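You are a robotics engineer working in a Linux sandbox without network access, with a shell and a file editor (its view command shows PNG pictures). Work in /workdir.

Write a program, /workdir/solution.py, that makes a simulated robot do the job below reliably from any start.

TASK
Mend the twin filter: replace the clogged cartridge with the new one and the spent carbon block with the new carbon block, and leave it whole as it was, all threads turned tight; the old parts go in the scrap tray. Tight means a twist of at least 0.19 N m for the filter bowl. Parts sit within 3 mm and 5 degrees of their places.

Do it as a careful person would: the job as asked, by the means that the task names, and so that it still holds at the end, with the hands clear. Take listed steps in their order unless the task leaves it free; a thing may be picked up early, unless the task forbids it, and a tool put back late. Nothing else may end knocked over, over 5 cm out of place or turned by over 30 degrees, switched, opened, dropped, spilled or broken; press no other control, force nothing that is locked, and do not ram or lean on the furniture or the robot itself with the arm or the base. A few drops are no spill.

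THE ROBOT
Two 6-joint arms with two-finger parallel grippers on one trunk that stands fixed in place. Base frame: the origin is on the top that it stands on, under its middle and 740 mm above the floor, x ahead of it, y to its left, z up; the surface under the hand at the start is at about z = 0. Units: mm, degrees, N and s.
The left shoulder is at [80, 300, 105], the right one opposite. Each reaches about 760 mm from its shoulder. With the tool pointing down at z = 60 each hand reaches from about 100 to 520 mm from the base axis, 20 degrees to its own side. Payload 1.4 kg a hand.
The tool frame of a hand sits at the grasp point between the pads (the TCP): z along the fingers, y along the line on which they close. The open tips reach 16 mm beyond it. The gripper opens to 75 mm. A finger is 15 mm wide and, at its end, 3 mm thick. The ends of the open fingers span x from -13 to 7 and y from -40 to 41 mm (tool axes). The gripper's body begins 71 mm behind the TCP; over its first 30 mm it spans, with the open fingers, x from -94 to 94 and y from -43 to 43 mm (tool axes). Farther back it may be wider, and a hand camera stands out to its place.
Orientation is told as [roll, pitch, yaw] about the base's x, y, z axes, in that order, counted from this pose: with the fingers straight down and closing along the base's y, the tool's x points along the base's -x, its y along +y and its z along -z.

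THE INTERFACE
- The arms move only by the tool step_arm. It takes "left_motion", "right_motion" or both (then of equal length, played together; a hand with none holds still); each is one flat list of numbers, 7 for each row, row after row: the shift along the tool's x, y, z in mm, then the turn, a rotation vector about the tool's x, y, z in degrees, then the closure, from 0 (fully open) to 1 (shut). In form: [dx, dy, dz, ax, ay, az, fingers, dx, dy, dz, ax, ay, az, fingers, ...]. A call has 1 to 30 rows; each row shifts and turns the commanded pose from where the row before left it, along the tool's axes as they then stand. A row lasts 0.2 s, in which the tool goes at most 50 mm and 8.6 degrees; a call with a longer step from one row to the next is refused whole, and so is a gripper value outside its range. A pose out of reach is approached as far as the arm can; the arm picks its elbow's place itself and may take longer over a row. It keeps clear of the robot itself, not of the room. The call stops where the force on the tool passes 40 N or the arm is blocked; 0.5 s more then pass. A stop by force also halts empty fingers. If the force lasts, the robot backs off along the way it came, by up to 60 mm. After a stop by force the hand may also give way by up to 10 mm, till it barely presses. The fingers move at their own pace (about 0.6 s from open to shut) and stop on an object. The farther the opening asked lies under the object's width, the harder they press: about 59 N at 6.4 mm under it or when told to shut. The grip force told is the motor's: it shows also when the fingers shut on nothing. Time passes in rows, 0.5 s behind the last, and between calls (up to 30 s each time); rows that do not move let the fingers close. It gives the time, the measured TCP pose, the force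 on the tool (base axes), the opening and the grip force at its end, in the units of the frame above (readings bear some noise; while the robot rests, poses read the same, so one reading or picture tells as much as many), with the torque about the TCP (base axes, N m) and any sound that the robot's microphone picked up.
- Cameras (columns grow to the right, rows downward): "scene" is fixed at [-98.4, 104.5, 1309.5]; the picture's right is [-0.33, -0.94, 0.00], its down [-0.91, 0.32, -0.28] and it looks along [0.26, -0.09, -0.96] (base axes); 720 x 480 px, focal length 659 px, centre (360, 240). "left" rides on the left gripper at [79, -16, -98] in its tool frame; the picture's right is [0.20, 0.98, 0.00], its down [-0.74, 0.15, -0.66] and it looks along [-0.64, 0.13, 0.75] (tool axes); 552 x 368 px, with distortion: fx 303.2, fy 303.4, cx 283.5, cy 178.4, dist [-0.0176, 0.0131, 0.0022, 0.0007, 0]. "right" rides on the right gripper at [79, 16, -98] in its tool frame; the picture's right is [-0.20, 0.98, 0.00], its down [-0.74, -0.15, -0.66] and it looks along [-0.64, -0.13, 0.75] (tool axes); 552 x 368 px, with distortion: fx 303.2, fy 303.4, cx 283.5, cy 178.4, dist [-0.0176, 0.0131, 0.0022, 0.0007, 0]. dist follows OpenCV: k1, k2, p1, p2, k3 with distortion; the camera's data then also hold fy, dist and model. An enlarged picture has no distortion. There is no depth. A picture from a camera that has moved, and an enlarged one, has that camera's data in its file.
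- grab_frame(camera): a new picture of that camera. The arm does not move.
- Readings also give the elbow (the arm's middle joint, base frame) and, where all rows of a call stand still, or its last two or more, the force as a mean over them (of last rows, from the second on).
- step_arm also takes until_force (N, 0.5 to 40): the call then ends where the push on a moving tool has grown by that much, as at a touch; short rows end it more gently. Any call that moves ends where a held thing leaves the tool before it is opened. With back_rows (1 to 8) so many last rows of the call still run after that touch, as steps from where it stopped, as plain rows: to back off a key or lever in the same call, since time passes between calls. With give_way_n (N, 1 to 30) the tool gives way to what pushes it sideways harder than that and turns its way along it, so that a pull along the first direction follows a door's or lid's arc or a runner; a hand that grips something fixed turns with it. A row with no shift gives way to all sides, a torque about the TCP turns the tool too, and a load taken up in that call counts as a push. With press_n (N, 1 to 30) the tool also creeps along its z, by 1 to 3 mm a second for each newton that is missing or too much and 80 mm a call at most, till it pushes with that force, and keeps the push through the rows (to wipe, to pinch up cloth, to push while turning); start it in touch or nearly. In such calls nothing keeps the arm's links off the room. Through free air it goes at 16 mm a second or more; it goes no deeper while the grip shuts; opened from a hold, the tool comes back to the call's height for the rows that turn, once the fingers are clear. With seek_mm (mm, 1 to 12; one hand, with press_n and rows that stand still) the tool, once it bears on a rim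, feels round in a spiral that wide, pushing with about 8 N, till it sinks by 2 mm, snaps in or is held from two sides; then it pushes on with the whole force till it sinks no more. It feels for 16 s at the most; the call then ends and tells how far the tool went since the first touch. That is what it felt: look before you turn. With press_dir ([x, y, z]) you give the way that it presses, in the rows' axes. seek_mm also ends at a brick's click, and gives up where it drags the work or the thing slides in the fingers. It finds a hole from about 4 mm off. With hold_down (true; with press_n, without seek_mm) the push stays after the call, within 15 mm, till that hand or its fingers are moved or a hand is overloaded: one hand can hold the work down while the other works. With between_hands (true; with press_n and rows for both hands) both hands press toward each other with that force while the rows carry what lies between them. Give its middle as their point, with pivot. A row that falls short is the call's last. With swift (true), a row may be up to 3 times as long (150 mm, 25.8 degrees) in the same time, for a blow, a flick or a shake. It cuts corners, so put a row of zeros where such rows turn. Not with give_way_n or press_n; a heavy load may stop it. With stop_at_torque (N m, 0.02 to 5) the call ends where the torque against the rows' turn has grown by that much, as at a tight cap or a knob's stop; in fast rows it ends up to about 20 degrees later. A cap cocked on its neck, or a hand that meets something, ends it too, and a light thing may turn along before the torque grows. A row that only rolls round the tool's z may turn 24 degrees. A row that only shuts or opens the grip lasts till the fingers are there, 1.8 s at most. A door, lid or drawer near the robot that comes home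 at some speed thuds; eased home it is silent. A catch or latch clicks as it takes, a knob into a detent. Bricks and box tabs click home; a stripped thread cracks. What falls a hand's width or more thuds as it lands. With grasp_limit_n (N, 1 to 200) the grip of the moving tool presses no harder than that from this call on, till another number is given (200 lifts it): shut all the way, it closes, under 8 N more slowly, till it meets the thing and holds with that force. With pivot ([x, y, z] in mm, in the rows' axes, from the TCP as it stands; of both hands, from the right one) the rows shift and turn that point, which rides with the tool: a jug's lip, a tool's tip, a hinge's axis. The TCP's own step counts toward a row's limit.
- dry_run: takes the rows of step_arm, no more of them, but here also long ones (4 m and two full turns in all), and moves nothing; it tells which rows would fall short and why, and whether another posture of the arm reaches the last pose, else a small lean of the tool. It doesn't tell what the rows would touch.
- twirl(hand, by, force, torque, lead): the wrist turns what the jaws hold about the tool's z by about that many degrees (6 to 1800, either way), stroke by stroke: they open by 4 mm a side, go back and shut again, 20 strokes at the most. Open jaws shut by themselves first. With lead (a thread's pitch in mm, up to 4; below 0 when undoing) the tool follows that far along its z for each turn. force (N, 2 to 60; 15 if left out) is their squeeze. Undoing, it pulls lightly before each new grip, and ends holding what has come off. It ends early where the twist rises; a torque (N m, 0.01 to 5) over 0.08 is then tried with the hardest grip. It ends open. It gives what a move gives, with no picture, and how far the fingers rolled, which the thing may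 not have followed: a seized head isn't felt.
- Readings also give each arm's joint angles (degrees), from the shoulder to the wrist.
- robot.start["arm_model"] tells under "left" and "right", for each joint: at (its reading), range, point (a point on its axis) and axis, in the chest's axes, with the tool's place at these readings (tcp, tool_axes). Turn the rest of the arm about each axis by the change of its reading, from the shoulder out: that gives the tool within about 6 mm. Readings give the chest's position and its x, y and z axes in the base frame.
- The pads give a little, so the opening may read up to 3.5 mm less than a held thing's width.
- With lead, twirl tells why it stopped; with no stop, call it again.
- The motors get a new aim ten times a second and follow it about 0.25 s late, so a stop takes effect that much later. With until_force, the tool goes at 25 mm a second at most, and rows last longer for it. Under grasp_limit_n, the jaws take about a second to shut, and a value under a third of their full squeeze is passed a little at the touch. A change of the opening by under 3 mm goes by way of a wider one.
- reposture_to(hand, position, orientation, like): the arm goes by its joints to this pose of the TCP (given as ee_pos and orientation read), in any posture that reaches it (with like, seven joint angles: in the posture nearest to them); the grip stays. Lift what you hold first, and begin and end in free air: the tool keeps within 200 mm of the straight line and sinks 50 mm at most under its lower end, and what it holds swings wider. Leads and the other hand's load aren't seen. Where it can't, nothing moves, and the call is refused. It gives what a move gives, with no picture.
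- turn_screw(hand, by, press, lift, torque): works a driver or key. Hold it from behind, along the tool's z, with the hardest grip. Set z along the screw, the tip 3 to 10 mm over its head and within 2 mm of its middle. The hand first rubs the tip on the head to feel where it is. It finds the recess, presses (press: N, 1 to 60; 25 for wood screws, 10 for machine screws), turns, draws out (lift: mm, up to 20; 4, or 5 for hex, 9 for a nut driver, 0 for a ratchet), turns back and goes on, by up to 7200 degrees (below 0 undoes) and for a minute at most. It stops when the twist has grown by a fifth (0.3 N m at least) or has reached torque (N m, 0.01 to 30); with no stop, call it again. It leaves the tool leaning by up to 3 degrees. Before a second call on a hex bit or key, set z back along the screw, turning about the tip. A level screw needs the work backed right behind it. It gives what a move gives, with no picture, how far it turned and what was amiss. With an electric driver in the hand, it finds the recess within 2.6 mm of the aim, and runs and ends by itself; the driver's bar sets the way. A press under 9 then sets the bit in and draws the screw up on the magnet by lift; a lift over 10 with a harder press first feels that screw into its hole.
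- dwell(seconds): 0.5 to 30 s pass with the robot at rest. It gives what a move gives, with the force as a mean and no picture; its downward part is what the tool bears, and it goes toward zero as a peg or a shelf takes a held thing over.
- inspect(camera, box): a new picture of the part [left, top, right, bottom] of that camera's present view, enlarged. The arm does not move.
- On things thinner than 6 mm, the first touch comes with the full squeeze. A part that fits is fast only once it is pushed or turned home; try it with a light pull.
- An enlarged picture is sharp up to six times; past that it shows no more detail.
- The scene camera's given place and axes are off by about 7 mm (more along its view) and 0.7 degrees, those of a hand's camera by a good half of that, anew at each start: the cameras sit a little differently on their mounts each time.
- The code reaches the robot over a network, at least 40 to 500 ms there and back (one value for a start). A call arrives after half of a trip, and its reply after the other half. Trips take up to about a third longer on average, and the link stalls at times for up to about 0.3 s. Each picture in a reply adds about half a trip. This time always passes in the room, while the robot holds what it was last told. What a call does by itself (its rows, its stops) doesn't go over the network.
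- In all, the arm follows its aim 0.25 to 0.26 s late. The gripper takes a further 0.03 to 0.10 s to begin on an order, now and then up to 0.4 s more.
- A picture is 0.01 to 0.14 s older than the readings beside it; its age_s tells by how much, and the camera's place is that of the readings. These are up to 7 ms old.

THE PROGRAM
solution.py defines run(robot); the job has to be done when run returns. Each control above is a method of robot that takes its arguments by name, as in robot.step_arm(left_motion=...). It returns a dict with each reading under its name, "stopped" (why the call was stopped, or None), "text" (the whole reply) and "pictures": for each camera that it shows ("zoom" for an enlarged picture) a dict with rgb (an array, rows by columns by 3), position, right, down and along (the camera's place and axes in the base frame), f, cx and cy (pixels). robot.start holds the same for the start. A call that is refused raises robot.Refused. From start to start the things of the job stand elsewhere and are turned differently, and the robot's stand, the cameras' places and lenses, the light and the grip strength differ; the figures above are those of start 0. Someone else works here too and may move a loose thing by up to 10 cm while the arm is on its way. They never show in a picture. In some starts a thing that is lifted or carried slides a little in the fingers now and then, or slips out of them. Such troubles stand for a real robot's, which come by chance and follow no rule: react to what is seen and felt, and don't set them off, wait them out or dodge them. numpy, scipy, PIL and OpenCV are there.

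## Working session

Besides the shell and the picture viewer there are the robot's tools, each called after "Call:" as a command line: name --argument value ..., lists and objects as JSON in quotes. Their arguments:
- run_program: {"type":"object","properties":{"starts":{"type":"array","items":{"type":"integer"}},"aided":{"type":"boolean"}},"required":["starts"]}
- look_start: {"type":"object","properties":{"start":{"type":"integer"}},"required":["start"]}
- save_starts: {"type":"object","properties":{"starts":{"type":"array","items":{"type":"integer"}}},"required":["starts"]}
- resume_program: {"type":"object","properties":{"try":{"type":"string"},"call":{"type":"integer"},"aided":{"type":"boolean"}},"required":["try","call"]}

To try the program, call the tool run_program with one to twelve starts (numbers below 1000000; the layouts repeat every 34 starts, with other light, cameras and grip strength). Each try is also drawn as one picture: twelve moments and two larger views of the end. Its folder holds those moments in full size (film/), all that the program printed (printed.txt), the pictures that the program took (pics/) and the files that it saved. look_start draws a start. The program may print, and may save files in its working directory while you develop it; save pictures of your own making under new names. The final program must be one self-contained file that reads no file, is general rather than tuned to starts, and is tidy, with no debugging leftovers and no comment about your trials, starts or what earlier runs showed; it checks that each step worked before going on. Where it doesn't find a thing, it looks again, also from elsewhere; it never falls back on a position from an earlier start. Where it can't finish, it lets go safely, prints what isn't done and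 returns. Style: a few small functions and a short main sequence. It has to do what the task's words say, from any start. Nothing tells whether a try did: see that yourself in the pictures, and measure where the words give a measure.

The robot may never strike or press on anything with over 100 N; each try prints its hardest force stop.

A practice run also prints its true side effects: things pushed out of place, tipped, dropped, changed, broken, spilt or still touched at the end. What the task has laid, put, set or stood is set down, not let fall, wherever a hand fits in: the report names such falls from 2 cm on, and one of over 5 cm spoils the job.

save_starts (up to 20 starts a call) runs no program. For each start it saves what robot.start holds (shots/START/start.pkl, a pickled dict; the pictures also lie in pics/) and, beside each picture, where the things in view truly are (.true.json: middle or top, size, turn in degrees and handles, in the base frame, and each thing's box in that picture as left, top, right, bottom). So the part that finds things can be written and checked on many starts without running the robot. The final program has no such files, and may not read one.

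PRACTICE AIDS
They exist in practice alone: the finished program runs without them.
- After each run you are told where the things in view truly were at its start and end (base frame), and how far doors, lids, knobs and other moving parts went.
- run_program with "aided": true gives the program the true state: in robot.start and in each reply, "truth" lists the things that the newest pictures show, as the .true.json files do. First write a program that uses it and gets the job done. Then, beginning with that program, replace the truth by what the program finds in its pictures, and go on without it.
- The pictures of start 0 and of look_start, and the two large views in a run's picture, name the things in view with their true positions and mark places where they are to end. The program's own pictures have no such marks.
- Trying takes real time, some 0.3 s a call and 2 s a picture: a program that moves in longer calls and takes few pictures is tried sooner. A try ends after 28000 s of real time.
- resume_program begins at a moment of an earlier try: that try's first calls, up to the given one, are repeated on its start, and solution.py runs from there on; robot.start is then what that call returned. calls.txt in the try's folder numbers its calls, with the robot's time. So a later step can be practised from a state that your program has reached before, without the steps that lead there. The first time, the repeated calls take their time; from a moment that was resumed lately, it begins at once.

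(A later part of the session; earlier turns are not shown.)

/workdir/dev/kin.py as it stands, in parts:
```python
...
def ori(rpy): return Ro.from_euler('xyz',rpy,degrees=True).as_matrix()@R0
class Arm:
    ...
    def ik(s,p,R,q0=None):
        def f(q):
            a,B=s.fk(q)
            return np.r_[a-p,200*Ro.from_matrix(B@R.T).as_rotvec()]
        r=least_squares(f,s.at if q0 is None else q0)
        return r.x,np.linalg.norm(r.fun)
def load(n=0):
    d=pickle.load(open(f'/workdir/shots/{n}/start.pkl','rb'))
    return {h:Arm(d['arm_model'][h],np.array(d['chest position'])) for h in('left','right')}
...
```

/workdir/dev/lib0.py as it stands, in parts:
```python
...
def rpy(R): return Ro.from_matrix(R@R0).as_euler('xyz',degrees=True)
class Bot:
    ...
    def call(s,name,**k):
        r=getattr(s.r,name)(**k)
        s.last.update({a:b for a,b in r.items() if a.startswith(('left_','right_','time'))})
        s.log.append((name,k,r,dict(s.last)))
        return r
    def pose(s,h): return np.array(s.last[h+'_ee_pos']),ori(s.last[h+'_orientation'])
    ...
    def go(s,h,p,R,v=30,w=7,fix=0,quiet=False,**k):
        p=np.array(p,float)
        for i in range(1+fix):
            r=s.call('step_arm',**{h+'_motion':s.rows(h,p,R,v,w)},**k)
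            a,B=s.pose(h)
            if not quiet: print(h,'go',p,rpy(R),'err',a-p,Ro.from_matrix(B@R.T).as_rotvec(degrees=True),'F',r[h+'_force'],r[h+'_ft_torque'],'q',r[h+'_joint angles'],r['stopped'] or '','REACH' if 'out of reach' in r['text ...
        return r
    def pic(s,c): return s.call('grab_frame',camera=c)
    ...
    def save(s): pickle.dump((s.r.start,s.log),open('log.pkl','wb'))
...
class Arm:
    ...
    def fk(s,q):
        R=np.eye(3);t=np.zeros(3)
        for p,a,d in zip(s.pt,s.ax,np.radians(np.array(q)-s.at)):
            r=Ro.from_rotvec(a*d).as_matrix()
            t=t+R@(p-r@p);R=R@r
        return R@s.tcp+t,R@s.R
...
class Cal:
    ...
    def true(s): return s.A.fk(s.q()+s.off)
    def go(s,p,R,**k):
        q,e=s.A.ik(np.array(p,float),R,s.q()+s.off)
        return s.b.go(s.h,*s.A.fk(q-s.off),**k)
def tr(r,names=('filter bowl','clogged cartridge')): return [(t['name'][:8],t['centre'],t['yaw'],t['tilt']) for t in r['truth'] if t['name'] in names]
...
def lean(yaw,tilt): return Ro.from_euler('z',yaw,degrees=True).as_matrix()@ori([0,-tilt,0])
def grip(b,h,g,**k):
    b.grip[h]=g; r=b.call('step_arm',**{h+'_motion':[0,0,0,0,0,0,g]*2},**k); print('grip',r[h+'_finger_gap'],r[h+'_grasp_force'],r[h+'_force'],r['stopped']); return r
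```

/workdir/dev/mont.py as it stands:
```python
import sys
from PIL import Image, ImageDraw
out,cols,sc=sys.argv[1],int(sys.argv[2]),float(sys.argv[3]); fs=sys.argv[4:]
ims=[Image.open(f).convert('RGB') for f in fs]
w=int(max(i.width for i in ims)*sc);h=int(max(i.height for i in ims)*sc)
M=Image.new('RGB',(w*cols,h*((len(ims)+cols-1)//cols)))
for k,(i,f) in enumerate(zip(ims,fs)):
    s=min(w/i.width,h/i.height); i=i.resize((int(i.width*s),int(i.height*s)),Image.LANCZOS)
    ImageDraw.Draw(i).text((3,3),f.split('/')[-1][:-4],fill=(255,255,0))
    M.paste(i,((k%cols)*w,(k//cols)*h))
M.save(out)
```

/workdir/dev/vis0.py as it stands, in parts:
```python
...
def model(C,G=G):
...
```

```bash
cd /workdir; sed -n 20,34p runs/006_start0/calls.txt | tr '\n' ';'; cat > dev/e5.py <<'E'
def extra(r): return [l for l in r['text'].split('\n') if not l.startswith(('left_','right_','chest','time','left joints'))]
def run(robot):
    b=Bot(robot); b.model=pickle.load(open('/workdir/shots/0/start.pkl','rb'))['arm_model']; h='left'
    c=Cal(b,h,[-2.76,4.05,-2.97,4.1,-0.23,-0.19]); b.grip[h]=1
    R=lean(-36,22); n=('filter bowl',); T=lambda:[t[1:] for t in tr(b.pic(h)) if t[1][1]>80]
    print(T())
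    for dx,dy in((0,0),(3,0),(0,3),(-4,0),(0,-5),(6,0),(0,0)):
        p=np.array([314+dx,123+dy,0.])
        c.go(p+[0,0,215],R,fix=1,quiet=True); t0=T()
        r=c.go(p+[0,0,105],R,until_force=6,quiet=True,v=5); print(dx,dy,t0,'touch',c.true()[0],r['left_force'],T())
        c.go(c.true()[0]*[1,1,0]+[0,0,215],R,quiet=True,v=10)
    r=c.go(p+[0,0,105],R,until_force=6,quiet=True,v=5)
    grip(b,h,0); print(T())
    c.go([310,122,112],lean(-36,0),fix=1)
    for k in range(7):
        r=b.call('twirl',hand=h,by=180,force=25,lead=3,torque=.25); print(r['stopped'],extra(r),c.true()[0],rpy(c.true()[1]),T())
        if r['fingers rolled']<170: break
    b.save()
E
cat dev/lib0.py dev/e5.py > solution.py
```

```text
20 139.9 s step_arm;21 141.6 s step_arm;22 142.7 s step_arm;23 144.1 s step_arm;24 144.4 s grab_frame;25 145.9 s step_arm;26 146.2 s grab_frame;27 148.5 s step_arm;28 148.8 s grab_frame;29 150.7 s step_arm;30 151.1 s grab_frame;31 153.1 s step_arm;32 153.5 s grab_frame;33 155.5 s step_arm;34 157.4 s step_arm;
```

Call:
resume_program --try "runs/006_start0" --call 31 --aided true

```text
start 0: the program ran to its end; ended at 344 s after 58 calls; force stops 0; side effects: none; picture: runs/008_start0/film.png
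truly, at the start (base frame, mm): new cartridge middle [203.0, -111.0, 46.0], turned 134.0 degrees; new carbon block middle [190.0, -32.0, 46.0], turned -96.0 degrees; filter bowl middle [310.0, 122.0, 80.0], turned -90.0 degrees; filter bowl middle [310.0, 18.0, 80.0], turned -90.0 degrees; clogged cartridge middle [310.0, 122.0, 74.0], turned -90.0 degrees; spent carbon block middle [310.0, 18.0, 74.0], turned -90.0 degrees; scrap top [288.0, -263.0, 4.0], turned -86.0 degrees; scrap tray middle [288.0, -263.0, 15.0], turned -86.0 degrees; cross screwdriver middle [435.0, 490.0, 15.0], turned -90.0 degrees; twin filter leaflet middle [565.0, -76.0, 133.0], turned -108.0 degrees; bare marble slab middle [300.0, 550.0, 16.0], turned -90.0 degrees; finished plate stand middle [620.0, 610.0, 64.0], turned -90.0 degrees
truly, at the end (base frame, mm): new cartridge middle [203.0, -111.0, 46.0], turned 134.0 degrees; new carbon block middle [190.0, -32.0, 46.0], turned -96.0 degrees; filter bowl middle [310.0, 122.0, 80.0], turned -16.0 degrees; filter bowl middle [310.0, 18.0, 80.0], turned -90.0 degrees; clogged cartridge middle [310.0, 122.0, 74.0], turned -88.0 degrees; spent carbon block middle [310.0, 18.0, 74.0], turned -90.0 degrees; scrap top [288.0, -263.0, 4.0], turned -86.0 degrees; scrap tray middle [288.0, -263.0, 15.0], turned -86.0 degrees; twin filter leaflet middle [565.0, -76.0, 133.0], turned -108.0 degrees; cross screwdriver middle [435.0, 490.0, 15.0], turned -90.0 degrees; bare marble slab middle [300.0, 550.0, 16.0], turned -90.0 degrees
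, 121.0, 89.0], 84.0, 2), ([310.0, 122.0, 74.0], -90.0, 0)]
3 0 [([313.0, 121.0, 187.0], 84.0, 2), ([310.0, 122.0, 74.0], -90.0, 0)] touch [315.4 124.6 118.6] [-1.1, 0.4, -0.9] [([312.0, 122.0, 89.0], 84.0, 2), ([310.0, 122.0, 74.0], -90.0, 0)]
0 3 [([309.0, 125.0, 186.0], 84.0, 2), ([310.0, 122.0, 74.0], -90.0, 0)] touch [311.1 126.2 181.1] [0.4, 0.2, -2.3] [([308.0, 125.0, 151.0], 84.0, 2), ([310.0, 122.0, 74.0], -88.0, 0)]
-4 0 [([305.0, 122.0, 184.0], 84.0, 2), ([310.0, 122.0, 74.0], -88.0, 0)] touch [312.2 123.4 115.6] [-1.2, 1.4, -1.5] [([310.0, 122.0, 86.0], 85.0, 0), ([310.0, 122.0, 74.0], -88.0, 0)]
0 -5 [([310.0, 116.0, 187.0], 85.0, 1), ([310.0, 122.0, 74.0], -88.0, 0)] touch [313.2 118.1 200.4] [-0.2, 0.6, -0.9] [([309.0, 116.0, 171.0], 85.0, 0), ([310.0, 122.0, 74.0], -88.0, 0)]
6 0 [([315.0, 121.0, 187.0], 85.0, 0), ([310.0, 122.0, 74.0], -88.0, 0)] touch [318.9 124.3 183.4] [-0.9, -0.3, -1.8] [([314.0, 121.0, 154.0], 85.0, 0), ([310.0, 122.0, 74.0], -88.0, 0)]
0 0 [([308.0, 122.0, 186.0], 85.0, 0), ([310.0, 122.0, 74.0], -88.0, 0)] touch [312.3 124.1 115.4] [0.4, -1.1, 1.6] [([310.0, 122.0, 86.0], 85.0, 0), ([310.0, 122.0, 74.0], -88.0, 0)]
grip 74.7 0.0 [-0.1, -0.2, 0.8] None
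[([312.0, 118.0, 88.0], 85.0, 1), ([311.0, 121.0, 74.0], -88.0, 1)]
left go [304.5 108.2 118.7] [  0.3  -5.2 -38.6] err [ 0.2 -0.1  0.1] [-0.2 -0.2  0.2] F [-0.4, 1.3, -0.4] [-0.02, -0.03, -0.02] q [38.2, 13.0, 0.0, 90.8, 70.7, 90.2, -0.1]  
left go [304.5 108.2 118.7] [  0.3  -5.2 -38.6] err [-0.   0.1 -0.6] [-0.2  0.   0.3] F [-1.0, 0.0, -0.4] [0.0, -0.02, 0.03] q [38.2, 13.2, 0.0, 90.8, 70.8, 90.0, -0.2]  
None ['fingers rolled: 180.0', 'strokes: 3'] [312.4 125.9 112. ] [ -0.9   0.2 -34.5] [([310.0, 122.0, 85.0], -93.0, 0), ([310.0, 122.0, 74.0], -88.0, 0)]
None ['fingers rolled: 180.0', 'strokes: 3'] [312.8 126.4 112.4] [ -0.4   0.2 -35. ] [([310.0, 122.0, 83.0], 88.0, 0), ([310.0, 122.0, 74.0], -88.0, 0)]
None ['fingers rolled: 180.0', 'strokes: 3'] [312.6 124.7 110.4] [ -0.6   0.1 -34.6] [([310.0, 122.0, 82.0], -91.0, 0), ([310.0, 122.0, 74.0], -88.0, 0)]
None ['fingers rolled: 180.0', 'strokes: 3'] [313.2 126.4 109.6] [ -0.2   0.3 -33.7] [([310.0, 122.0, 80.0], 90.0, 0), ([310.0, 122.0, 74.0], -88.0, 0)]
the twist at the wrist rose to the torque asked for ['fingers rolled: 101.0', 'strokes: 4', 'stopped: the twist at the wrist rose to the torque asked for'] [312.  125.6 110.4] [ 0.5  0.6 42.5] [([310.0, 122.0, 80.0], -16.0, 0), ([310.0, 122.0, 74.0], -88.0, 0)]
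```

```bash
cd /workdir; head -3 runs/008_start0/printed.txt | cut -c1-400; tail -n 22 runs/008_start0/calls.txt | tr '\n' ';'; ls runs/008_start0/pics/*.png | xargs -n1 basename | tr '\n' ' '; python3 dev/mont.py t.png 3 0.8 $(ls runs/008_start0/pics/*.png | tail -n 7 | sed -n '1,3p;7p') $(ls runs/008_start0/pics/*.png | tail -n 19 | sed -n '1p;5p')
```

```text
[([307.0, 121.0, 194.0], 84.0, 3), ([310.0, 122.0, 74.0], -90.0, 0)]
0 0 [([309.0, 121.0, 185.0], 84.0, 2), ([310.0, 122.0, 74.0], -90.0, 0)] touch [314.5 122.8 118.9] [-1.6, 0.0, -0.3] [([312.0, 121.0, 89.0], 84.0, 2), ([310.0, 122.0, 74.0], -90.0, 0)]
3 0 [([313.0, 121.0, 187.0], 84.0, 2), ([310.0, 122.0, 74.0], -90.0, 0)] touch [315.4 124.6 118.6] [-1.1, 0.4, -0.9] [([312.0, 122.0, 89.0], 84.0, 2), ([310.0, 122.0, 74.0], -90.0, 0)]
68 209.9 s step_arm;69 210.9 s step_arm;70 212.0 s step_arm;71 212.4 s grab_frame;72 218.1 s step_arm;73 218.4 s grab_frame;74 221.7 s step_arm;75 226.9 s step_arm;76 228.3 s step_arm;77 228.7 s grab_frame;78 230.6 s step_arm;79 231.6 s step_arm;80 255.4 s twirl;81 255.7 s grab_frame;82 276.1 s twirl;83 276.5 s grab_frame;84 296.9 s twirl;85 297.3 s grab_frame;86 317.0 s twirl;87 317.4 s grab_frame;88 343.6 s twirl;89 343.9 s grab_frame;043_left.png 047_left.png 049_left.png 054_left.png 056_left.png 061_left.png 063_left.png 068_left.png 070_left.png 075_left.png 077_left.png 081_left.png 084_left.png 088_left.png 090_left.png 095_left.png 100_left.png 103_left.png 106_left.png 109_left.png 112_left.png 
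```

View /workdir/t.png

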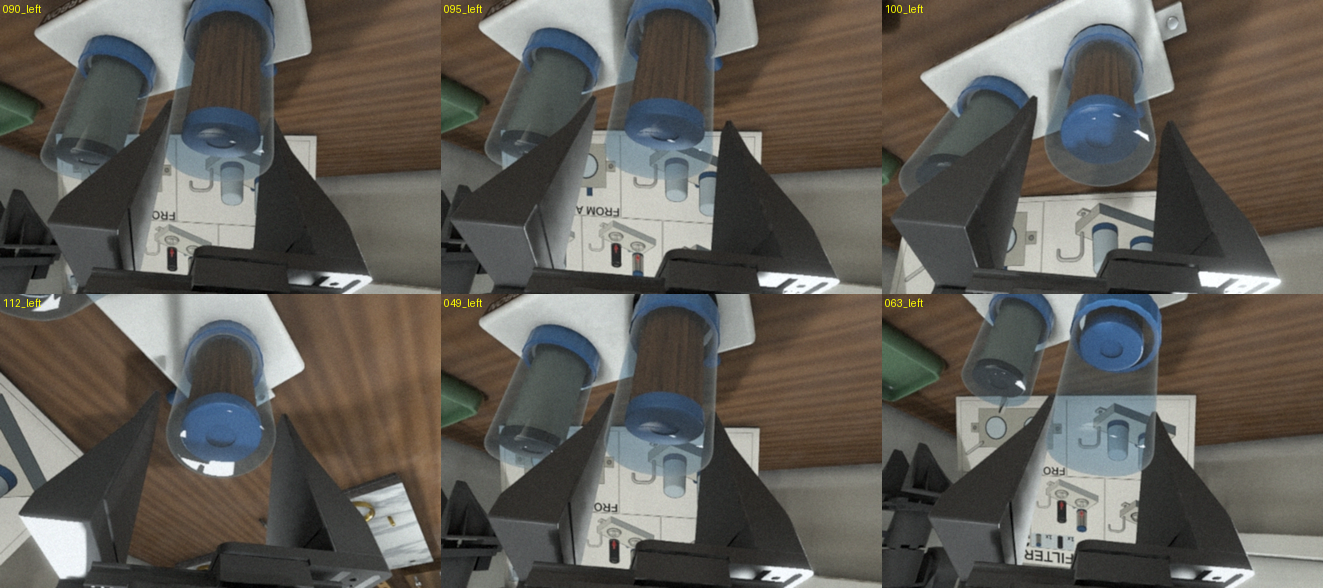

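```bash
cd /workdir; cat > dev/e6.py <<'E'
import time
def extra(r): return [l for l in r['text'].split('\n') if not l.startswith(('left_','right_','chest','time','left joints'))]
def run(robot):
    b=Bot(robot); b.model=pickle.load(open('/workdir/shots/0/start.pkl','rb'))['arm_model']; h='left'
    c=Cal(b,h,[-2.76,4.05,-2.97,4.1,-0.23,-0.19]); b.grip[h]=0
    T=lambda y:[t[1:] for t in tr(b.pic(h),('filter bowl',)) if abs(t[1][1]-y)<20]
    c.go([310,122,165],lean(-30,5),quiet=True); c.go([310,18,165],lean(-50,12),quiet=True); c.go([310,18,108],lean(-50,0),fix=1); grip(b,h,1)
    for k in range(12):
        r=b.call('step_arm',left_motion=[0,0,0,0,0,-3,1]+[0,0,0,0,0,0,1]*2); print('undo',r['left_orientation'][2],r['left_ft_torque'],r['left_force'],T(18) if k%3==2 else '')
    grip(b,h,0)
    c.go([310,18,165],lean(-50,12),quiet=True);c.go([310,122,165],lean(0,5),quiet=True); c.go([310,122,108],lean(0,0),fix=1); grip(b,h,1)
    for k in range(30):
        r=b.call('step_arm',left_motion=[0,0,0,0,0,4,1]+[0,0,0,0,0,0,1]*2); print('tight',r['left_orientation'][2],r['left_ft_torque'],r['left_force'],extra(r),T(122) if k%3==2 else '')
    grip(b,h,0)
E
cat dev/lib0.py dev/e6.py > solution.py
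```

```text
(no output)
```

Call:
resume_program --try "runs/008_start0" --call 88 --aided true

```text
start 0: the program ran to its end; ended at 433 s after 68 calls; force stops 0; side effects: none; picture: runs/009_start0/film.png
truly, at the start (base frame, mm): new cartridge middle [203.0, -111.0, 46.0], turned 134.0 degrees; new carbon block middle [190.0, -32.0, 46.0], turned -96.0 degrees; filter bowl middle [310.0, 122.0, 80.0], turned -90.0 degrees; filter bowl middle [310.0, 18.0, 80.0], turned -90.0 degrees; clogged cartridge middle [310.0, 122.0, 74.0], turned -90.0 degrees; spent carbon block middle [310.0, 18.0, 74.0], turned -90.0 degrees; scrap top [288.0, -263.0, 4.0], turned -86.0 degrees; scrap tray middle [288.0, -263.0, 15.0], turned -86.0 degrees; cross screwdriver middle [435.0, 490.0, 15.0], turned -90.0 degrees; twin filter leaflet middle [565.0, -76.0, 133.0], turned -108.0 degrees; bare marble slab middle [300.0, 550.0, 16.0], turned -90.0 degrees; finished plate stand middle [620.0, 610.0, 64.0], turned -90.0 degrees
truly, at the end (base frame, mm): new cartridge middle [203.0, -111.0, 46.0], turned 134.0 degrees; new carbon block middle [190.0, -32.0, 46.0], turned -96.0 degrees; filter bowl middle [310.0, 122.0, 80.0], turned -17.0 degrees; filter bowl middle [310.0, 18.0, 80.0], turned -54.0 degrees; clogged cartridge middle [310.0, 122.0, 74.0], turned -88.0 degrees; spent carbon block middle [310.0, 18.0, 74.0], turned -90.0 degrees; scrap top [288.0, -263.0, 4.0], turned -86.0 degrees; scrap tray middle [288.0, -263.0, 15.0], turned -86.0 degrees; twin filter leaflet middle [565.0, -76.0, 133.0], turned -108.0 degrees; cross screwdriver middle [435.0, 490.0, 15.0], turned -90.0 degrees; bare marble slab middle [300.0,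 550.0, 16.0], turned -90.0 degrees
8, 0.1] 
undo -20.0 [0.02, -0.08, -0.02] [1.1, -0.5, 0.5] 
undo -17.1 [0.06, 0.03, -0.05] [1.2, -0.3, 1.8] [([310.0, 18.0, 80.0], -54.0, 0)]
grip 75.0 0.0 [0.2, 0.2, -0.2] None
left go [304.7 108.4 114.7] [-2.5 -4.5 -2.5] err [-0.1  1.8  3.1] [-0.2 -0.3  0.1] F [1.1, -0.9, 1.2] [0.04, 0.0, 0.0] q [33.7, 11.1, 0.0, 93.4, 69.9, 90.2, 31.3]  
left go [304.7 108.4 114.7] [-2.5 -4.5 -2.5] err [-0.3  0.2 -0.3] [ 0.  0. -0.] F [-2.1, 0.4, 0.0] [0.03, 0.06, -0.02] q [34.0, 11.6, 0.0, 93.6, 69.6, 90.3, 31.4]  
grip 54.9 59.2 [-2.0, 1.7, -0.6] None
tight -4.2 [-0.46, -0.24, 0.39] [-1.1, 2.6, 0.0] [] 
tight -6.0 [-0.39, -0.24, 0.65] [-1.9, 2.0, -0.7] [] 
tight -7.1 [-0.4, -0.09, 1.0] [-0.2, 1.6, 0.1] [] [([310.0, 122.0, 80.0], -17.0, 0)]
tight -9.1 [-0.23, -0.05, 1.42] [-1.3, 2.2, -1.0] [] 
tight -10.7 [-0.59, -0.06, 1.66] [-1.1, 4.2, 1.6] [] 
tight -15.3 [-0.65, -0.06, 1.64] [-1.6, 3.7, -0.4] [] [([310.0, 122.0, 80.0], -17.0, 0)]
tight -16.2 [-0.37, -0.15, 2.09] [-1.6, 2.5, -0.1] [] 
tight -27.5 [-0.53, 0.11, 0.95] [-1.9, 4.4, 0.0] [] 
tight -30.8 [-0.3, 0.02, 1.11] [-1.3, 2.7, 0.3] [] [([310.0, 122.0, 80.0], -17.0, 0)]
tight -31.5 [-0.62, 0.1, 1.62] [-0.2, 3.8, 0.3] [] 
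tight -35.4 [-0.38, 0.07, 1.65] [-1.7, 2.0, 0.3] [] 
tight -41.1 [-0.41, 0.16, 1.28] [1.7, 2.4, 0.4] [] [([310.0, 122.0, 80.0], -17.0, 0)]
tight -48.7 [-0.19, 0.09, 0.83] [0.2, 1.3, 0.4] [] 
tight -50.4 [-0.46, 0.22, 1.16] [0.6, 2.9, 1.5] [] 
tight -52.2 [-0.73, 0.4, 1.53] [1.5, 3.5, 0.3] [] [([310.0, 122.0, 80.0], -17.0, 0)]
tight -55.7 [-0.53, 0.26, 1.56] [0.6, 4.3, 0.0] [] 
tight -58.6 [-0.42, 0.41, 1.58] [1.4, 2.8, 0.4] [] 
tight -64.3 [-0.37, 0.33, 1.38] [1.9, 2.7, 1.8] [] [([310.0, 122.0, 80.0], -17.0, 0)]
tight -71.7 [-0.3, 0.36, 0.89] [1.3, 3.9, -0.2] [] 
tight -74.5 [-0.26, 0.43, 1.09] [2.9, 3.9, 0.9] [] 
tight -77.8 [-0.31, 0.29, 1.24] [2.3, 3.5, 1.0] [] [([310.0, 122.0, 80.0], -17.0, 0)]
tight -80.7 [-0.41, 0.33, 1.23] [2.4, 5.3, 0.2] [] 
tight -87.8 [-0.18, 0.16, 0.87] [1.6, 5.4, 0.9] [] 
tight -92.0 [-0.11, 0.4, 0.88] [3.4, 5.1, 1.3] [] [([310.0, 122.0, 80.0], -17.0, 0)]
tight -95.7 [-0.15, 0.25, 0.82] [4.1, 5.4, 2.2] [] 
tight -98.8 [-0.06, 0.61, 1.05] [5.0, 3.8, 1.0] [] 
tight -101.8 [-0.01, 0.92, 1.26] [5.7, 3.4, 2.3] [] [([310.0, 122.0, 80.0], -17.0, 0)]
tight -105.5 [-0.09, 0.47, 1.15] [6.6, 3.7, -0.5] [] 
tight -110.8 [-0.17, -0.11, 0.83] [3.3, 4.5, 0.7] [] 
tight -115.3 [-0.11, -0.03, 0.74] [3.2, 3.8, 0.1] [] [([310.0, 122.0, 80.0], -17.0, 0)]
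grip 74.7 0.0 [0.1, -0.6, 0.3] None
```

```bash
cd /workdir; head -18 runs/009_start0/printed.txt | cut -c1-200
```

```text
left go [300.    2.2 119.8] [  0.3  -5.2 -52.6] err [ 0.2 -1.4  0.8] [-0.5 -0.1 -0.4] F [-2.3, 3.0, -1.3] [-0.04, 0.02, 0.02] q [51.4, 30.4, 0.0, 66.2, 77.8, 90.0, -1.5]  
left go [300.    2.2 119.8] [  0.3  -5.2 -52.6] err [0.6 0.5 0. ] [ 0.2 -0.1  0.1] F [-0.4, 0.5, 0.1] [0.01, 0.0, -0.02] q [51.4, 30.6, 0.0, 66.1, 78.1, 90.4, -1.2]  
grip 55.5 58.2 [0.8, -0.9, 1.1] None
undo -51.7 [-0.01, 0.2, -0.35] [0.6, -0.5, 0.6] 
undo -49.3 [-0.02, 0.22, -0.38] [0.7, 1.1, 0.1] 
undo -46.3 [0.04, 0.2, -0.34] [1.7, 0.5, 0.4] [([310.0, 18.0, 80.0], -84.0, 0)]
undo -42.9 [-0.01, 0.2, -0.3] [1.9, -0.1, 1.1] 
undo -39.5 [-0.13, 0.21, -0.26] [1.6, 0.5, 0.8] 
undo -36.4 [0.0, 0.16, -0.23] [1.8, 0.2, 1.5] [([310.0, 18.0, 80.0], -74.0, 0)]
undo -33.1 [0.02, 0.14, -0.18] [2.0, 0.1, 2.2] 
undo -29.8 [-0.02, -0.06, -0.1] [0.5, -0.8, 0.2] 
undo -26.3 [0.07, -0.03, -0.1] [0.7, -0.5, -0.4] [([310.0, 18.0, 80.0], -64.0, 0)]
undo -23.0 [0.12, -0.08, -0.06] [-0.1, 0.8, 0.1] 
undo -20.0 [0.02, -0.08, -0.02] [1.1, -0.5, 0.5] 
undo -17.1 [0.06, 0.03, -0.05] [1.2, -0.3, 1.8] [([310.0, 18.0, 80.0], -54.0, 0)]
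grip 75.0 0.0 [0.2, 0.2, -0.2] None
left go [304.7 108.4 114.7] [-2.5 -4.5 -2.5] err [-0.1  1.8  3.1] [-0.2 -0.3  0.1] F [1.1, -0.9, 1.2] [0.04, 0.0, 0.0] q [33.7, 11.1, 0.0, 93.4, 69.9, 90.2, 31.3]  
left go [304.7 108.4 114.7] [-2.5 -4.5 -2.5] err [-0.3  0.2 -0.3] [ 0.  0. -0.] F [-2.1, 0.4, 0.0] [0.03, 0.06, -0.02] q [34.0, 11.6, 0.0, 93.6, 69.6, 90.3, 31.4]  
```

```bash
cd /workdir; cat > dev/mnt.py <<'E'
import sys; sys.path.insert(0,'dev')
from kin import *
import os,cv2
np.set_printoptions(precision=2,suppress=True,linewidth=200)
out=[]
for s in range(0,12):
    d=pickle.load(open(f'shots/{s}/start.pkl','rb'))
    row=[]
    for h in('left','right'):
        c=d['pictures'][h];R=ori(d[h+'_orientation']);p=np.array(d[h+'_ee_pos'])
        if s<4: print(s,h,R.T@(c['position']-p),R.T@c['along'],R.T@c['right'],c['f'],c['cx'],c['cy'],c['dist'],c['rgb'].shape)
    c=d['pictures']['left'];R=ori(d['left_orientation']);p=np.array(d['left_ee_pos']);im=c['rgb'].copy()
    for y in(-37.5,37.5):
      for x,z in((7,16),(-13,16),(0,0)):
        Q=np.array([c['right'],c['down'],c['along']])@(p+R@[x,y,z]-c['position']);u=Q[:2]/Q[2]*c['f']+[c['cx'],c['cy']]
        cv2.circle(im,tuple(u.round().astype(int)),1,(255,0,0),-1)
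    out.append(cv2.resize(im[90:220,140:420],None,fx=1.8,fy=1.8))
cv2.imwrite('t.png',np.vstack([np.hstack(out[i:i+3]) for i in(0,3,6,9)])[...,::-1])
A=load()['right']
def lean(t): return ori([0,-t,0])
print('min tilt for wrist<=82, elbow>=25')
for z in (70,105,135,170,210,240,270):
    print('z',z,end=': ')
    for r in (120,150,200,250,300,350,400,440,480,520,560):
        for t in range(0,70,2):
            q,e=A.ik(np.array([60+r,-300,z]),lean(t))
            if e<1 and q[3]<=82 and q[2]>=25 and q[2]<170: break
        print(f'{r}:{t}',end=' ')
    print()
E
python3 dev/mnt.py
```

```text
0 left [ 79.35 -15.84 -97.1 ] [-0.65  0.13  0.75] [0.2  0.98 0.  ] 303.2 283.5 178.4 [-0.02  0.01  0.    0.    0.  ] (368, 552, 3)
0 right [ 78.68  16.28 -98.02] [-0.65 -0.13  0.75] [-0.2   0.98 -0.  ] 303.2 283.5 178.4 [-0.02  0.01  0.    0.    0.  ] (368, 552, 3)
1 left [ 79.77 -16.   -95.23] [-0.64  0.13  0.76] [ 0.2   0.98 -0.  ] 303.2 283.5 178.4 [-0.02  0.01  0.    0.    0.  ] (368, 552, 3)
1 right [ 78.58  15.97 -98.19] [-0.64 -0.13  0.75] [-0.2   0.98 -0.  ] 303.2 283.5 178.4 [-0.02  0.01  0.    0.    0.  ] (368, 552, 3)
2 left [ 78.3  -16.04 -97.26] [-0.64  0.13  0.75] [0.2  0.98 0.  ] 303.2 283.5 178.4 [-0.02  0.01  0.    0.    0.  ] (368, 552, 3)
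2 right [ 78.27  16.41 -97.84] [-0.64 -0.13  0.75] [-0.2   0.98  0.  ] 303.2 283.5 178.4 [-0.02  0.01  0.    0.    0.  ] (368, 552, 3)
3 left [ 78.61 -16.74 -97.19] [-0.64  0.13  0.76] [0.2  0.98 0.  ] 303.2 283.5 178.4 [-0.02  0.01  0.    0.    0.  ] (368, 552, 3)
3 right [ 78.82  16.57 -98.07] [-0.64 -0.13  0.75] [-0.2   0.98 -0.  ] 303.2 283.5 178.4 [-0.02  0.01  0.    0.    0.  ] (368, 552, 3)
min tilt for wrist<=82, elbow>=25
z 70: 120:0 150:0 200:0 250:0 300:0 350:0 400:0 440:4 480:10 520:18 560:28 
z 105: 120:0 150:0 200:0 250:0 300:0 350:0 400:4 440:8 480:14 520:22 560:30 
z 135: 120:2 150:0 200:0 250:0 300:0 350:4 400:8 440:12 480:18 520:26 560:34 
z 170: 120:18 150:12 200:6 250:6 300:6 350:10 400:14 440:18 480:24 520:30 560:38 
z 210: 120:32 150:24 200:18 250:16 300:16 350:18 400:20 440:24 480:30 520:36 560:44 
z 240: 120:38 150:32 200:26 250:22 300:22 350:22 400:26 440:30 480:34 520:42 560:48 
z 270: 120:46 150:40 200:32 250:28 300:28 350:28 400:32 440:34 480:40 520:46 560:52 
```

View /workdir/t.png

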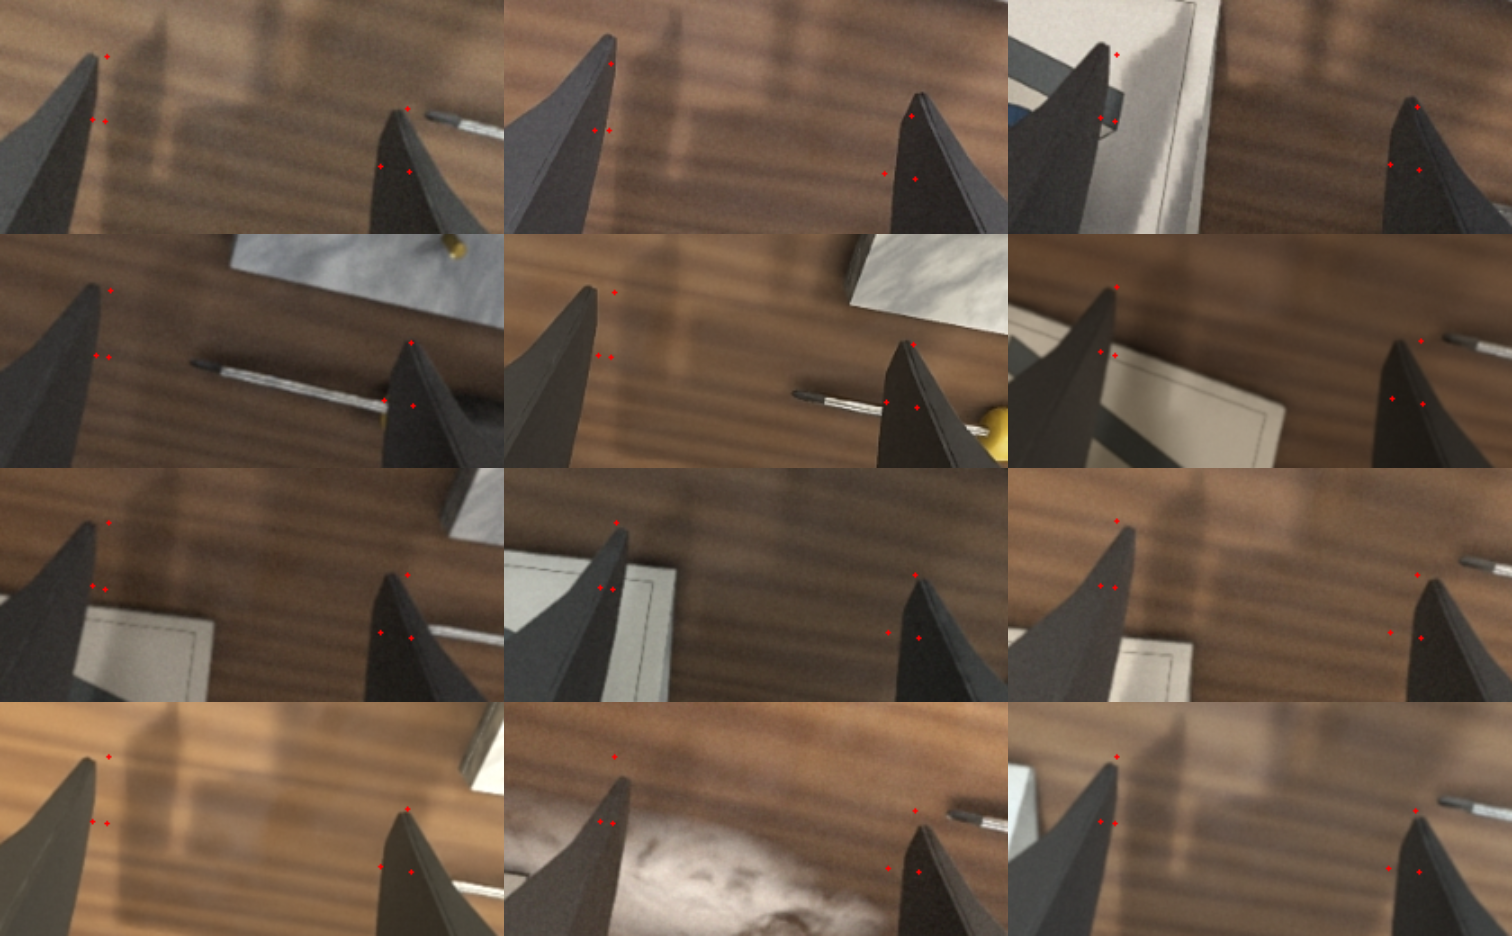

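```bash
cd /workdir; cat >> dev/lib0.py <<'E'
def jmove(b,h,A,q,v=45,w=8):
    q0=np.array(b.last[h+'_joint angles'])[A.idx]
    for n in range(1,200):
        P=[b.pose(h)]+[A.fk(q0+(q-q0)*(i+1)/n) for i in range(n)]
        rows=[[*(a[1].T@(c[0]-a[0])),*Ro.from_matrix(a[1].T@c[1]).as_rotvec(degrees=True),b.grip[h]] for a,c in zip(P,P[1:])]
        r=np.array(rows)
        if np.linalg.norm(r[:,:3],axis=1).max()<v and np.linalg.norm(r[:,3:6],axis=1).max()<w: break
    rows.append([0]*6+[b.grip[h]])
    for i in range(0,len(rows),30): r=b.call('step_arm',**{h+'_motion':[float(x) for x in np.ravel(rows[i:i+30])]})
    if r['stopped'] or 'out of reach' in r['text']: print(r['stopped'],r['text'][-400:])
    return r
def aim(h,A,C,T,seed,row=-.2):
    sg=1 if h=='right' else -1
    m=np.array([79,16*sg,-98.]); a=np.array([-.64,-.13*sg,.75])+row*np.array([-.74,-.15*sg,-.66]); a/=np.linalg.norm(a)
    def f(q):
        p,R=A.fk(q); c=p+R@m; d=T-c
        return np.r_[(c-C)/20,(R@a-d/np.linalg.norm(d))*30,(q-seed)/[200,200,200,200,200,30]]
    r=least_squares(f,seed,bounds=(A.rng[:,0]+[5,5,20,5,5,5],A.rng[:,1]-5))
    return r.x
E
cat > dev/e7.py <<'E'
def run(robot):
    b=Bot(robot); b.model=robot.start['arm_model']
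    bw=[t['centre'] for t in robot.start['truth'] if t['name']=='filter bowl']
    O=np.mean(bw,0)*[1,1,0]
    for h,sg in(('left',1),('right',-1)):
        A=Arm(b.model[h],np.array([0,0,105.1]))
        b.go(h,[330,sg*290,200],ori([0,-22,0]),quiet=True)
        seed=np.array([30,0,70,80,90,100.])
        V=[([270,100,420],[300,60,0],100),([270,100,420],[300,60,0],-100)] if h=='left' else [([270,-230,420],[280,-250,0],-100),([260,-60,420],[290,-20,0],-100),([260,-60,420],[290,-20,0],100)]
        for C,T,roll in V:
            seed[5]=roll; q=aim(h,A,np.array(C),np.array(T),seed); p,R=A.fk(q)
            jmove(b,h,A,q); b.pic(h); print(h,q,p,b.log[-1][2]['pictures'][h]['position'],b.log[-1][2]['pictures'][h]['along'])
        for dx,dy,z,roll in((-150,0,310,50),(-140,100,290,-50),(-130,30,260,20),(-90,130,270,0),(-130,60,260,-20),(-130,30,260,20)):
            seed[5]=roll; q=aim(h,A,O+[dx,dy*sg,z],O+[0,0,40],seed,-.3); p,R=A.fk(q)
            jmove(b,h,A,q); b.pic(h); print(h,q,p,b.log[-1][2]['pictures'][h]['position'],b.log[-1][2]['pictures'][h]['along'])
        jmove(b,h,A,np.array([0,-8,90,78,90,0.]))
    b.save()
E
cat dev/lib0.py dev/e7.py > solution.py; cat > /tmp/t.py <<'E'
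exec(open('dev/lib0.py').read())
d=pickle.load(open('shots/0/start.pkl','rb'))
for O in (np.array([260,20,0]),np.array([360,70,0])):
  for h,sg in(('left',1),('right',-1)):
    A=Arm(d['arm_model'][h],np.array([0,0,105.1]));seed=np.array([30,0,70,80,90,100.])
    V=[([270,100,420],[300,60,0],100),([270,100,420],[300,60,0],-100)] if h=='left' else [([270,-230,420],[280,-250,0],-100),([260,-60,420],[290,-20,0],-100),([260,-60,420],[290,-20,0],100)]
    V+=[(O+[dx,dy*sg,z],O+[0,0,40],roll) for dx,dy,z,roll in((-150,0,310,50),(-140,100,290,-50),(-130,30,260,20),(-90,130,270,0),(-130,60,260,-20))]
    for C,T,roll in V:
        seed[5]=roll; q=aim(h,A,np.array(C),np.array(T),seed,-.2 if C[2]>400 else -.3); p,R=A.fk(q)
        print(h,q,p,'cam',p+R@[79,-16*sg,-98],R@[-.64,.13*sg,.75]*100,R[:,2]*100)
E
python3 /tmp/t.py
```

```text
left [ 16.4 -13.5  91.3  83.   59.1 106.6] [276.  109.6 291.9] cam [269.3 100.4 418.3] [  4.8  10.  -98.8] [ 12.5 -57.2 -81.1]
left [  72.9  -13.2   95.6   83.   122.7 -113. ] [254.6  88.3 272.8] cam [262.8 107.7 397.9] [ -9.2 -15.5 -97.8] [ 57.9  -4.5 -81.4]
left [54.5  0.5 83.8 83.  89.4 65.3] [197.   35.7 215.1] cam [110.9  23.1 307.5] [ 69.2  11.  -70.6] [ 11.8 -18.5 -97.6]
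left [104.8  -1.9 114.1  77.  139.1 -48.2] [149.3  62.7 180.6] cam [120.5 119.8 290.2] [ 20.1 -45.9 -85.9] [ 75.7  -9.3 -64.6]
left [57.6 13.5 78.1 83.  94.8 32.1] [220.2  30.1 171. ] cam [130.7  52.6 258.1] [ 72.  -18.1 -66.2] [ 12.1  -3.5 -99.2]
left [44.7  3.3 87.  79.5 78.4 -0.1] [234.8  79.9 186.4] cam [170.  150.  270.1] [ 52.6 -55.5 -63.5] [ -1.9 -26.5 -96.4]
left [ 90.8  18.2  90.8  83.  129.4 -25.9] [176.3  22.9 155.2] cam [130.5  81.6 258. ] [ 34.3 -48.3 -79.9] [ 63.7  15.  -75.6]
right [  53.9  -32.6  119.3   83.   122.9 -113. ] [ 260.6 -235.7  216.1] cam [ 267.3 -248.7  342.2] [ -7.7  11.4 -98.5] [ 52.8 -19.9 -82.6]
right [  77.2   -7.7   90.4   83.   123.1 -113. ] [244.5 -50.5 276.1] cam [253.5 -68.2 401.4] [ -9.9  14.  -98. ] [ 57.8   8.  -81.2]
right [ 24.8  -7.3  85.7  83.   59.5 104.3] [269.9 -69.8 292.9] cam [259.6 -60.4 419. ] [  8.1 -10.2 -98.6] [  3.7  57.6 -81.7]
right [58.7  7.4 76.6 83.  90.2 69.7] [197.1   3.6 214.6] cam [111.   16.  307.1] [ 69.2 -10.9 -70.6] [ 12.   19.1 -97.4]
right [102.1   7.  103.8  76.4 138.5 -48.6] [149.9 -21.4 181.5] cam [120.4 -79.9 290.1] [ 20.6  47.1 -85.1] [ 75.    7.5 -65.7]
right [59.5 19.  71.  83.  93.6 38. ] [221.    6.7 170.4] cam [130.9 -13.8 257.4] [ 72.5  16.3 -66.1] [ 11.5   7.3 -99.1]
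right [53.6 10.8 77.8 80.6 83.7  0.3] [231.5 -35.9 187.4] cam [ 170. -110.  270.] [ 49.7  59.1 -62.7] [  2.2  21.5 -97.6]
right [65.  19.3 71.1 83.  98.9 17. ] [214.7   1.4 169.4] cam [132.4 -49.5 251.4] [ 65.9  41.1 -62.1] [ 18.9   3.9 -98.1]
left [ 16.4 -13.5  91.3  83.   59.1 106.6] [276.  109.6 291.9] cam [269.3 100.4 418.3] [  4.8  10.  -98.8] [ 12.5 -57.2 -81.1]
left [  72.9  -13.2   95.6   83.   122.7 -113. ] [254.6  88.3 272.8] cam [262.8 107.7 397.9] [ -9.2 -15.5 -97.8] [ 57.9  -4.5 -81.4]
left [33.1  6.3 77.6 82.8 84.1 49.9] [294.5  87.  216.9] cam [210.  70. 310.] [ 67.8  14.7 -71.2] [ 13.5 -21.  -96.8]
left [ 69.8  -3.3 102.7  71.3 124.8 -48.3] [263.5  99.5 193.9] cam [220.4 170.1 290.1] [ 32.4 -57.5 -74.4] [ 58.1   7.2 -81.1]
left [36.8 17.5 72.8 81.6 89.6 20.3] [320.4  84.4 172.4] cam [230.  100.1 260. ] [ 72.8 -12.2 -66.6] [ 10.9  -9.1 -99. ]
left [12.5 16.6 79.  83.  59.1  2.1] [340.6 149.2 177.1] cam [269.2 199.9 269. ] [ 58.3 -38.8 -70.7] [ -9.  -50.6 -85.8]
left [ 56.7  17.4  77.6  81.3 111.8 -19.2] [299.4  72.7 170.5] cam [230.1 130.1 260. ] [ 54.6 -47.2 -68.4] [ 34.4  15.2 -92.7]
right [  53.9  -32.6  119.3   83.   122.9 -113. ] [ 260.6 -235.7  216.1] cam [ 267.3 -248.7  342.2] [ -7.7  11.4 -98.5] [ 52.8 -19.9 -82.6]
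right [  77.2   -7.7   90.4   83.   123.1 -113. ] [244.5 -50.5 276.1] cam [253.5 -68.2 401.4] [ -9.9  14.  -98. ] [ 57.8   8.  -81.2]
right [ 24.8  -7.3  85.7  83.   59.5 104.3] [269.9 -69.8 292.9] cam [259.6 -60.4 419. ] [  8.1 -10.2 -98.6] [  3.7  57.6 -81.7]
right [49.5 24.8 55.2 83.  87.4 70. ] [293.5  48.7 213.8] cam [209.6  66.2 307.5] [ 67.2 -15.4 -71.7] [ 15.5  25.1 -95.6]
right [49.3 26.3 54.7 83.  86.4 13.3] [301.3  12.5 197.3] cam [216.7 -43.8 273.3] [ 68.   44.5 -57.3] [ 13.1  25.  -95.9]
right [47.9 34.7 48.9 83.  87.1 43.2] [320.3  45.7 169.2] cam [229.2  35.4 257. ] [ 73.3   7.4 -66.8] [ 11.7  20.5 -97.2]
right [36.9 31.8 53.5 83.  68.1 12.9] [339.1  -2.  180.5] cam [268.2 -62.2 266.8] [ 57.8  47.  -65.9] [ -7.3  41.1 -90.9]
right [49.  34.3 48.8 83.  87.5 25.4] [318.1  36.9 170.3] cam [228.1   0.4 251.9] [ 72.4  28.6 -61.9] [ 12.4  21.  -97. ]
```

```bash
cd /workdir; cat >> dev/lib0.py <<'E'
def aim(h,A,T,z,j5,j6,row=-.25):
    sg=1 if h=='right' else -1
    m=np.array([79,16*sg,-98.]); a=np.array([-.64,-.13*sg,.75])+row*np.array([-.74,-.15*sg,-.66]); a/=np.linalg.norm(a)
    def f(x):
        p,R=A.fk([*x,82,j5,j6]); d=T-p-R@m
        return np.r_[(p[2]-z)/100,R@a-d/np.linalg.norm(d)]
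    r=least_squares(f,[40,5,80],bounds=([-60,-50,25],[110,70,150]))
    return np.r_[r.x,82,j5,j6]
E
cat > dev/e7.py <<'E'
def views(h,O):
    V=[([300,60,0],290,59,105)] if h=='left' else [([280,-230,0],290,59,105),([270,-20,0],290,59,105)]
    return V+[(O+[0,0,40],z,j5,j6) for z,j5,j6 in((240,70,70),(200,90,50),(190,90,0),(200,90,-50),(230,110,-70),(190,90,0),(200,75,20))]
def run(robot):
    b=Bot(robot); b.model=robot.start['arm_model']
    bw=[t['centre'] for t in robot.start['truth'] if t['name']=='filter bowl']
    O=np.mean(bw,0)*[1,1,0]
    for h,sg in(('left',1),('right',-1)):
        A=Arm(b.model[h],np.array([0,0,105.1]))
        b.go(h,[330,sg*290,200],ori([0,-22,0]),quiet=True)
        for T,z,j5,j6 in views(h,O):
            jmove(b,h,A,aim(h,A,np.array(T),z,j5,j6)); b.pic(h)
        jmove(b,h,A,np.array([0,-8,90,78,90,0.]))
    b.save()
E
cat dev/lib0.py dev/e7.py > solution.py; cat > /tmp/t.py <<'E'
exec(open('solution.py').read())
d=pickle.load(open('shots/0/start.pkl','rb'))
for O in (np.array([260,20,0]),np.array([360,70,0])):
  for h,sg in(('left',1),('right',-1)):
    A=Arm(d['arm_model'][h],np.array([0,0,105.1]))
    for T,z,j5,j6 in views(h,O):
        q=aim(h,A,np.array(T),z,j5,j6); p,R=A.fk(q)
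        print(h,q,p,'cam',p+R@[79,-16*sg,-98],R@[-.64,.13*sg,.75]*100,R[:,2]*100)
E
python3 /tmp/t.py
```

```text
left [ 12.8 -23.2  99.   82.   59.  105. ] [250.4 131.8 290. ] cam [235.7 123.4 415.8] [ 11.    9.3 -98.4] [ 20.2 -57.4 -79.4]
left [37.8 -5.7 89.6 82.  70.  70. ] [214.1  59.5 240. ] cam [156.6  51.7 352.9] [ 46.6   8.2 -87.4] [ -2.9 -41.  -91.2]
left [56.8  1.6 85.5 82.  90.  50. ] [188.7  41.7 200. ] cam [ 98.6  50.  289. ] [ 72.5  -6.1 -67.8] [ 10.3 -15.8 -98.2]
left [56.1  2.3 86.4 82.  90.   0. ] [210.2  76.1 190. ] cam [144.7 145.  274. ] [ 52.7 -55.2 -63.7] [  9.  -13.3 -98.7]
left [ 54.3  -2.3  89.4  82.   90.  -50. ] [244.2 101.7 200. ] cam [237.9 196.4 284.3] [  4.6 -76.  -64. ] [ 11.1 -15.4 -98.2]
left [ 72.7  -9.3  94.9  82.  110.  -70. ] [225.1  90.9 230. ] cam [235.3 163.1 333.9] [ -9.9 -58.1 -80.1] [ 38.7  -9.1 -91.8]
left [56.1  2.3 86.4 82.  90.   0. ] [210.2  76.1 190. ] cam [144.7 145.  274. ] [ 52.7 -55.2 -63.7] [  9.  -13.3 -98.7]
left [42.1  0.7 88.  82.  75.  20. ] [216.6  80.8 200. ] cam [143.5 126.3 293.1] [ 59.5 -35.6 -71.3] [ -5.9 -29.6 -95.3]
right [-17.7 -46.5 111.9  82.   59.  105. ] [ 231.1 -226.3  285.6] cam [ 201.2 -204.9  407. ] [ 21.6 -18.9 -95.2] [ 59.6  35.1 -72.2]
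right [ 22.  -17.9  95.4  82.   59.  105. ] [240.3 -95.6 290. ] cam [227.7 -88.4 416.1] [  9.8  -8.4 -98.6] [  8.7  59.  -80.2]
right [42.8  2.2 82.  82.  70.  70. ] [218.4 -22.9 240. ] cam [160.8 -19.8 353. ] [ 46.9  -4.3 -87.6] [ -6.8  40.3 -91.2]
right [60.2  8.1 78.4 82.  90.  50. ] [189.   -7.3 200. ] cam [ 99.1 -21.7 288.4] [ 72.4  10.9 -67.3] [  9.9  17.2 -98. ]
right [59.5  8.6 79.5 82.  90.   0. ] [212.3 -41.  190. ] cam [ 150.6 -114.5  272.9] [ 49.7  58.9 -62.9] [  8.7  14.8 -98.5]
right [ 57.8   4.6  82.3  82.   90.  -50. ] [249.  -63.1 200. ] cam [ 248.6 -158.1  284.1] [ -0.   76.3 -63.8] [ 10.2  16.2 -98.1]
right [ 74.6  -0.7  87.   82.  110.  -70. ] [228.2 -49.2 230. ] cam [ 241.1 -119.8  334.7] [-12.1  56.8 -80.8] [ 38.    9.3 -92. ]
right [59.5  8.6 79.5 82.  90.   0. ] [212.3 -41.  190. ] cam [ 150.6 -114.5  272.9] [ 49.7  58.9 -62.9] [  8.7  14.8 -98.5]
right [46.8  7.4 80.9 82.  75.  20. ] [220.4 -45.5 200. ] cam [150.6 -97.4 292.4] [ 56.9  40.7 -70.7] [ -7.6  29.7 -95.2]
left [ 12.8 -23.2  99.   82.   59.  105. ] [250.4 131.8 290. ] cam [235.7 123.4 415.8] [ 11.    9.3 -98.4] [ 20.2 -57.4 -79.4]
left [22.3  2.3 81.9 82.  70.  70. ] [306.   95.6 240. ] cam [253.1  72.5 353. ] [ 42.5  20.5 -87.6] [  7.8 -40.2 -91.3]
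left [39.7  8.2 78.3 82.  90.  50. ] [283.9  70.7 200. ] cam [194.7  52.7 288.4] [ 71.6  15.2 -67.3] [ 15.3 -12.7 -98. ]
left [39.   8.8 79.3 82.  90.   0. ] [293.9 110.4 190. ] cam [210.3 157.6 272.9] [ 67.2 -37.7 -62.8] [ 13.4 -10.8 -98.5]
left [ 37.3   4.8  82.1  82.   90.  -50. ] [320.6 143.9 200. ] cam [286.8 232.8 284.1] [ 26.7 -71.5 -63.8] [ 15.3 -11.6 -98.1]
left [ 54.1  -0.5  86.9  82.  110.  -70. ] [305.9 123.7 230. ] cam [293.2 194.2 334.7] [  8.6 -57.4 -80.8] [ 38.9   4.7 -92. ]
left [39.   8.8 79.3 82.  90.   0. ] [293.9 110.4 190. ] cam [210.3 157.6 272.9] [ 67.2 -37.7 -62.8] [ 13.4 -10.8 -98.5]
left [26.3  7.5 80.7 82.  75.  20. ] [299.9 117.5 200. ] cam [216.4 141.7 292.4] [ 67.6 -18.2 -70.6] [  3.2 -30.5 -95.2]
right [-17.7 -46.5 111.9  82.   59.  105. ] [ 231.1 -226.3  285.6] cam [ 201.2 -204.9  407. ] [ 21.6 -18.9 -95.2] [ 59.6  35.1 -72.2]
right [ 22.  -17.9  95.4  82.   59.  105. ] [240.3 -95.6 290. ] cam [227.7 -88.4 416.1] [  9.8  -8.4 -98.6] [  8.7  59.  -80.2]
right [39.  20.3 60.5 82.  70.  70. ] [305.2  22.1 240. ] cam [242.9  24.8 350.5] [ 50.5  -4.2 -85.6] [ -0.   44.  -89.8]
right [53.  24.3 57.7 82.  90.  50. ] [275.   41.2 200. ] cam [180.   32.8 283.7] [ 76.3   5.8 -63.6] [ 16.5  21.9 -96.2]
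right [52.3 24.1 59.4 82.  90.   0. ] [293.6   2.1 190. ] cam [219.2 -68.1 265.1] [ 59.7  55.9 -56.6] [ 15.3  19.8 -96.8]
right [ 50.6  21.3  61.9  82.   90.  -50. ] [331.2 -23.1 200. ] cam [ 315.5 -121.4  278.7] [ 12.1  78.8 -59.5] [ 16.2  19.7 -96.7]
right [ 64.   18.   65.5  82.  110.  -70. ] [311.5  -2.2 230. ] cam [309.  -78.3 331.5] [  0.2  61.4 -78.2] [ 41.   6. -91.]
right [52.3 24.1 59.4 82.  90.   0. ] [293.6   2.1 190. ] cam [219.2 -68.1 265.1] [ 59.7  55.9 -56.6] [ 15.3  19.8 -96.8]
right [42.1 23.4 60.3 82.  75.  20. ] [302.5  -3.6 200. ] cam [223.5 -54.4 285.3] [ 64.   39.6 -65. ] [  0.3  35.2 -93.6]
```

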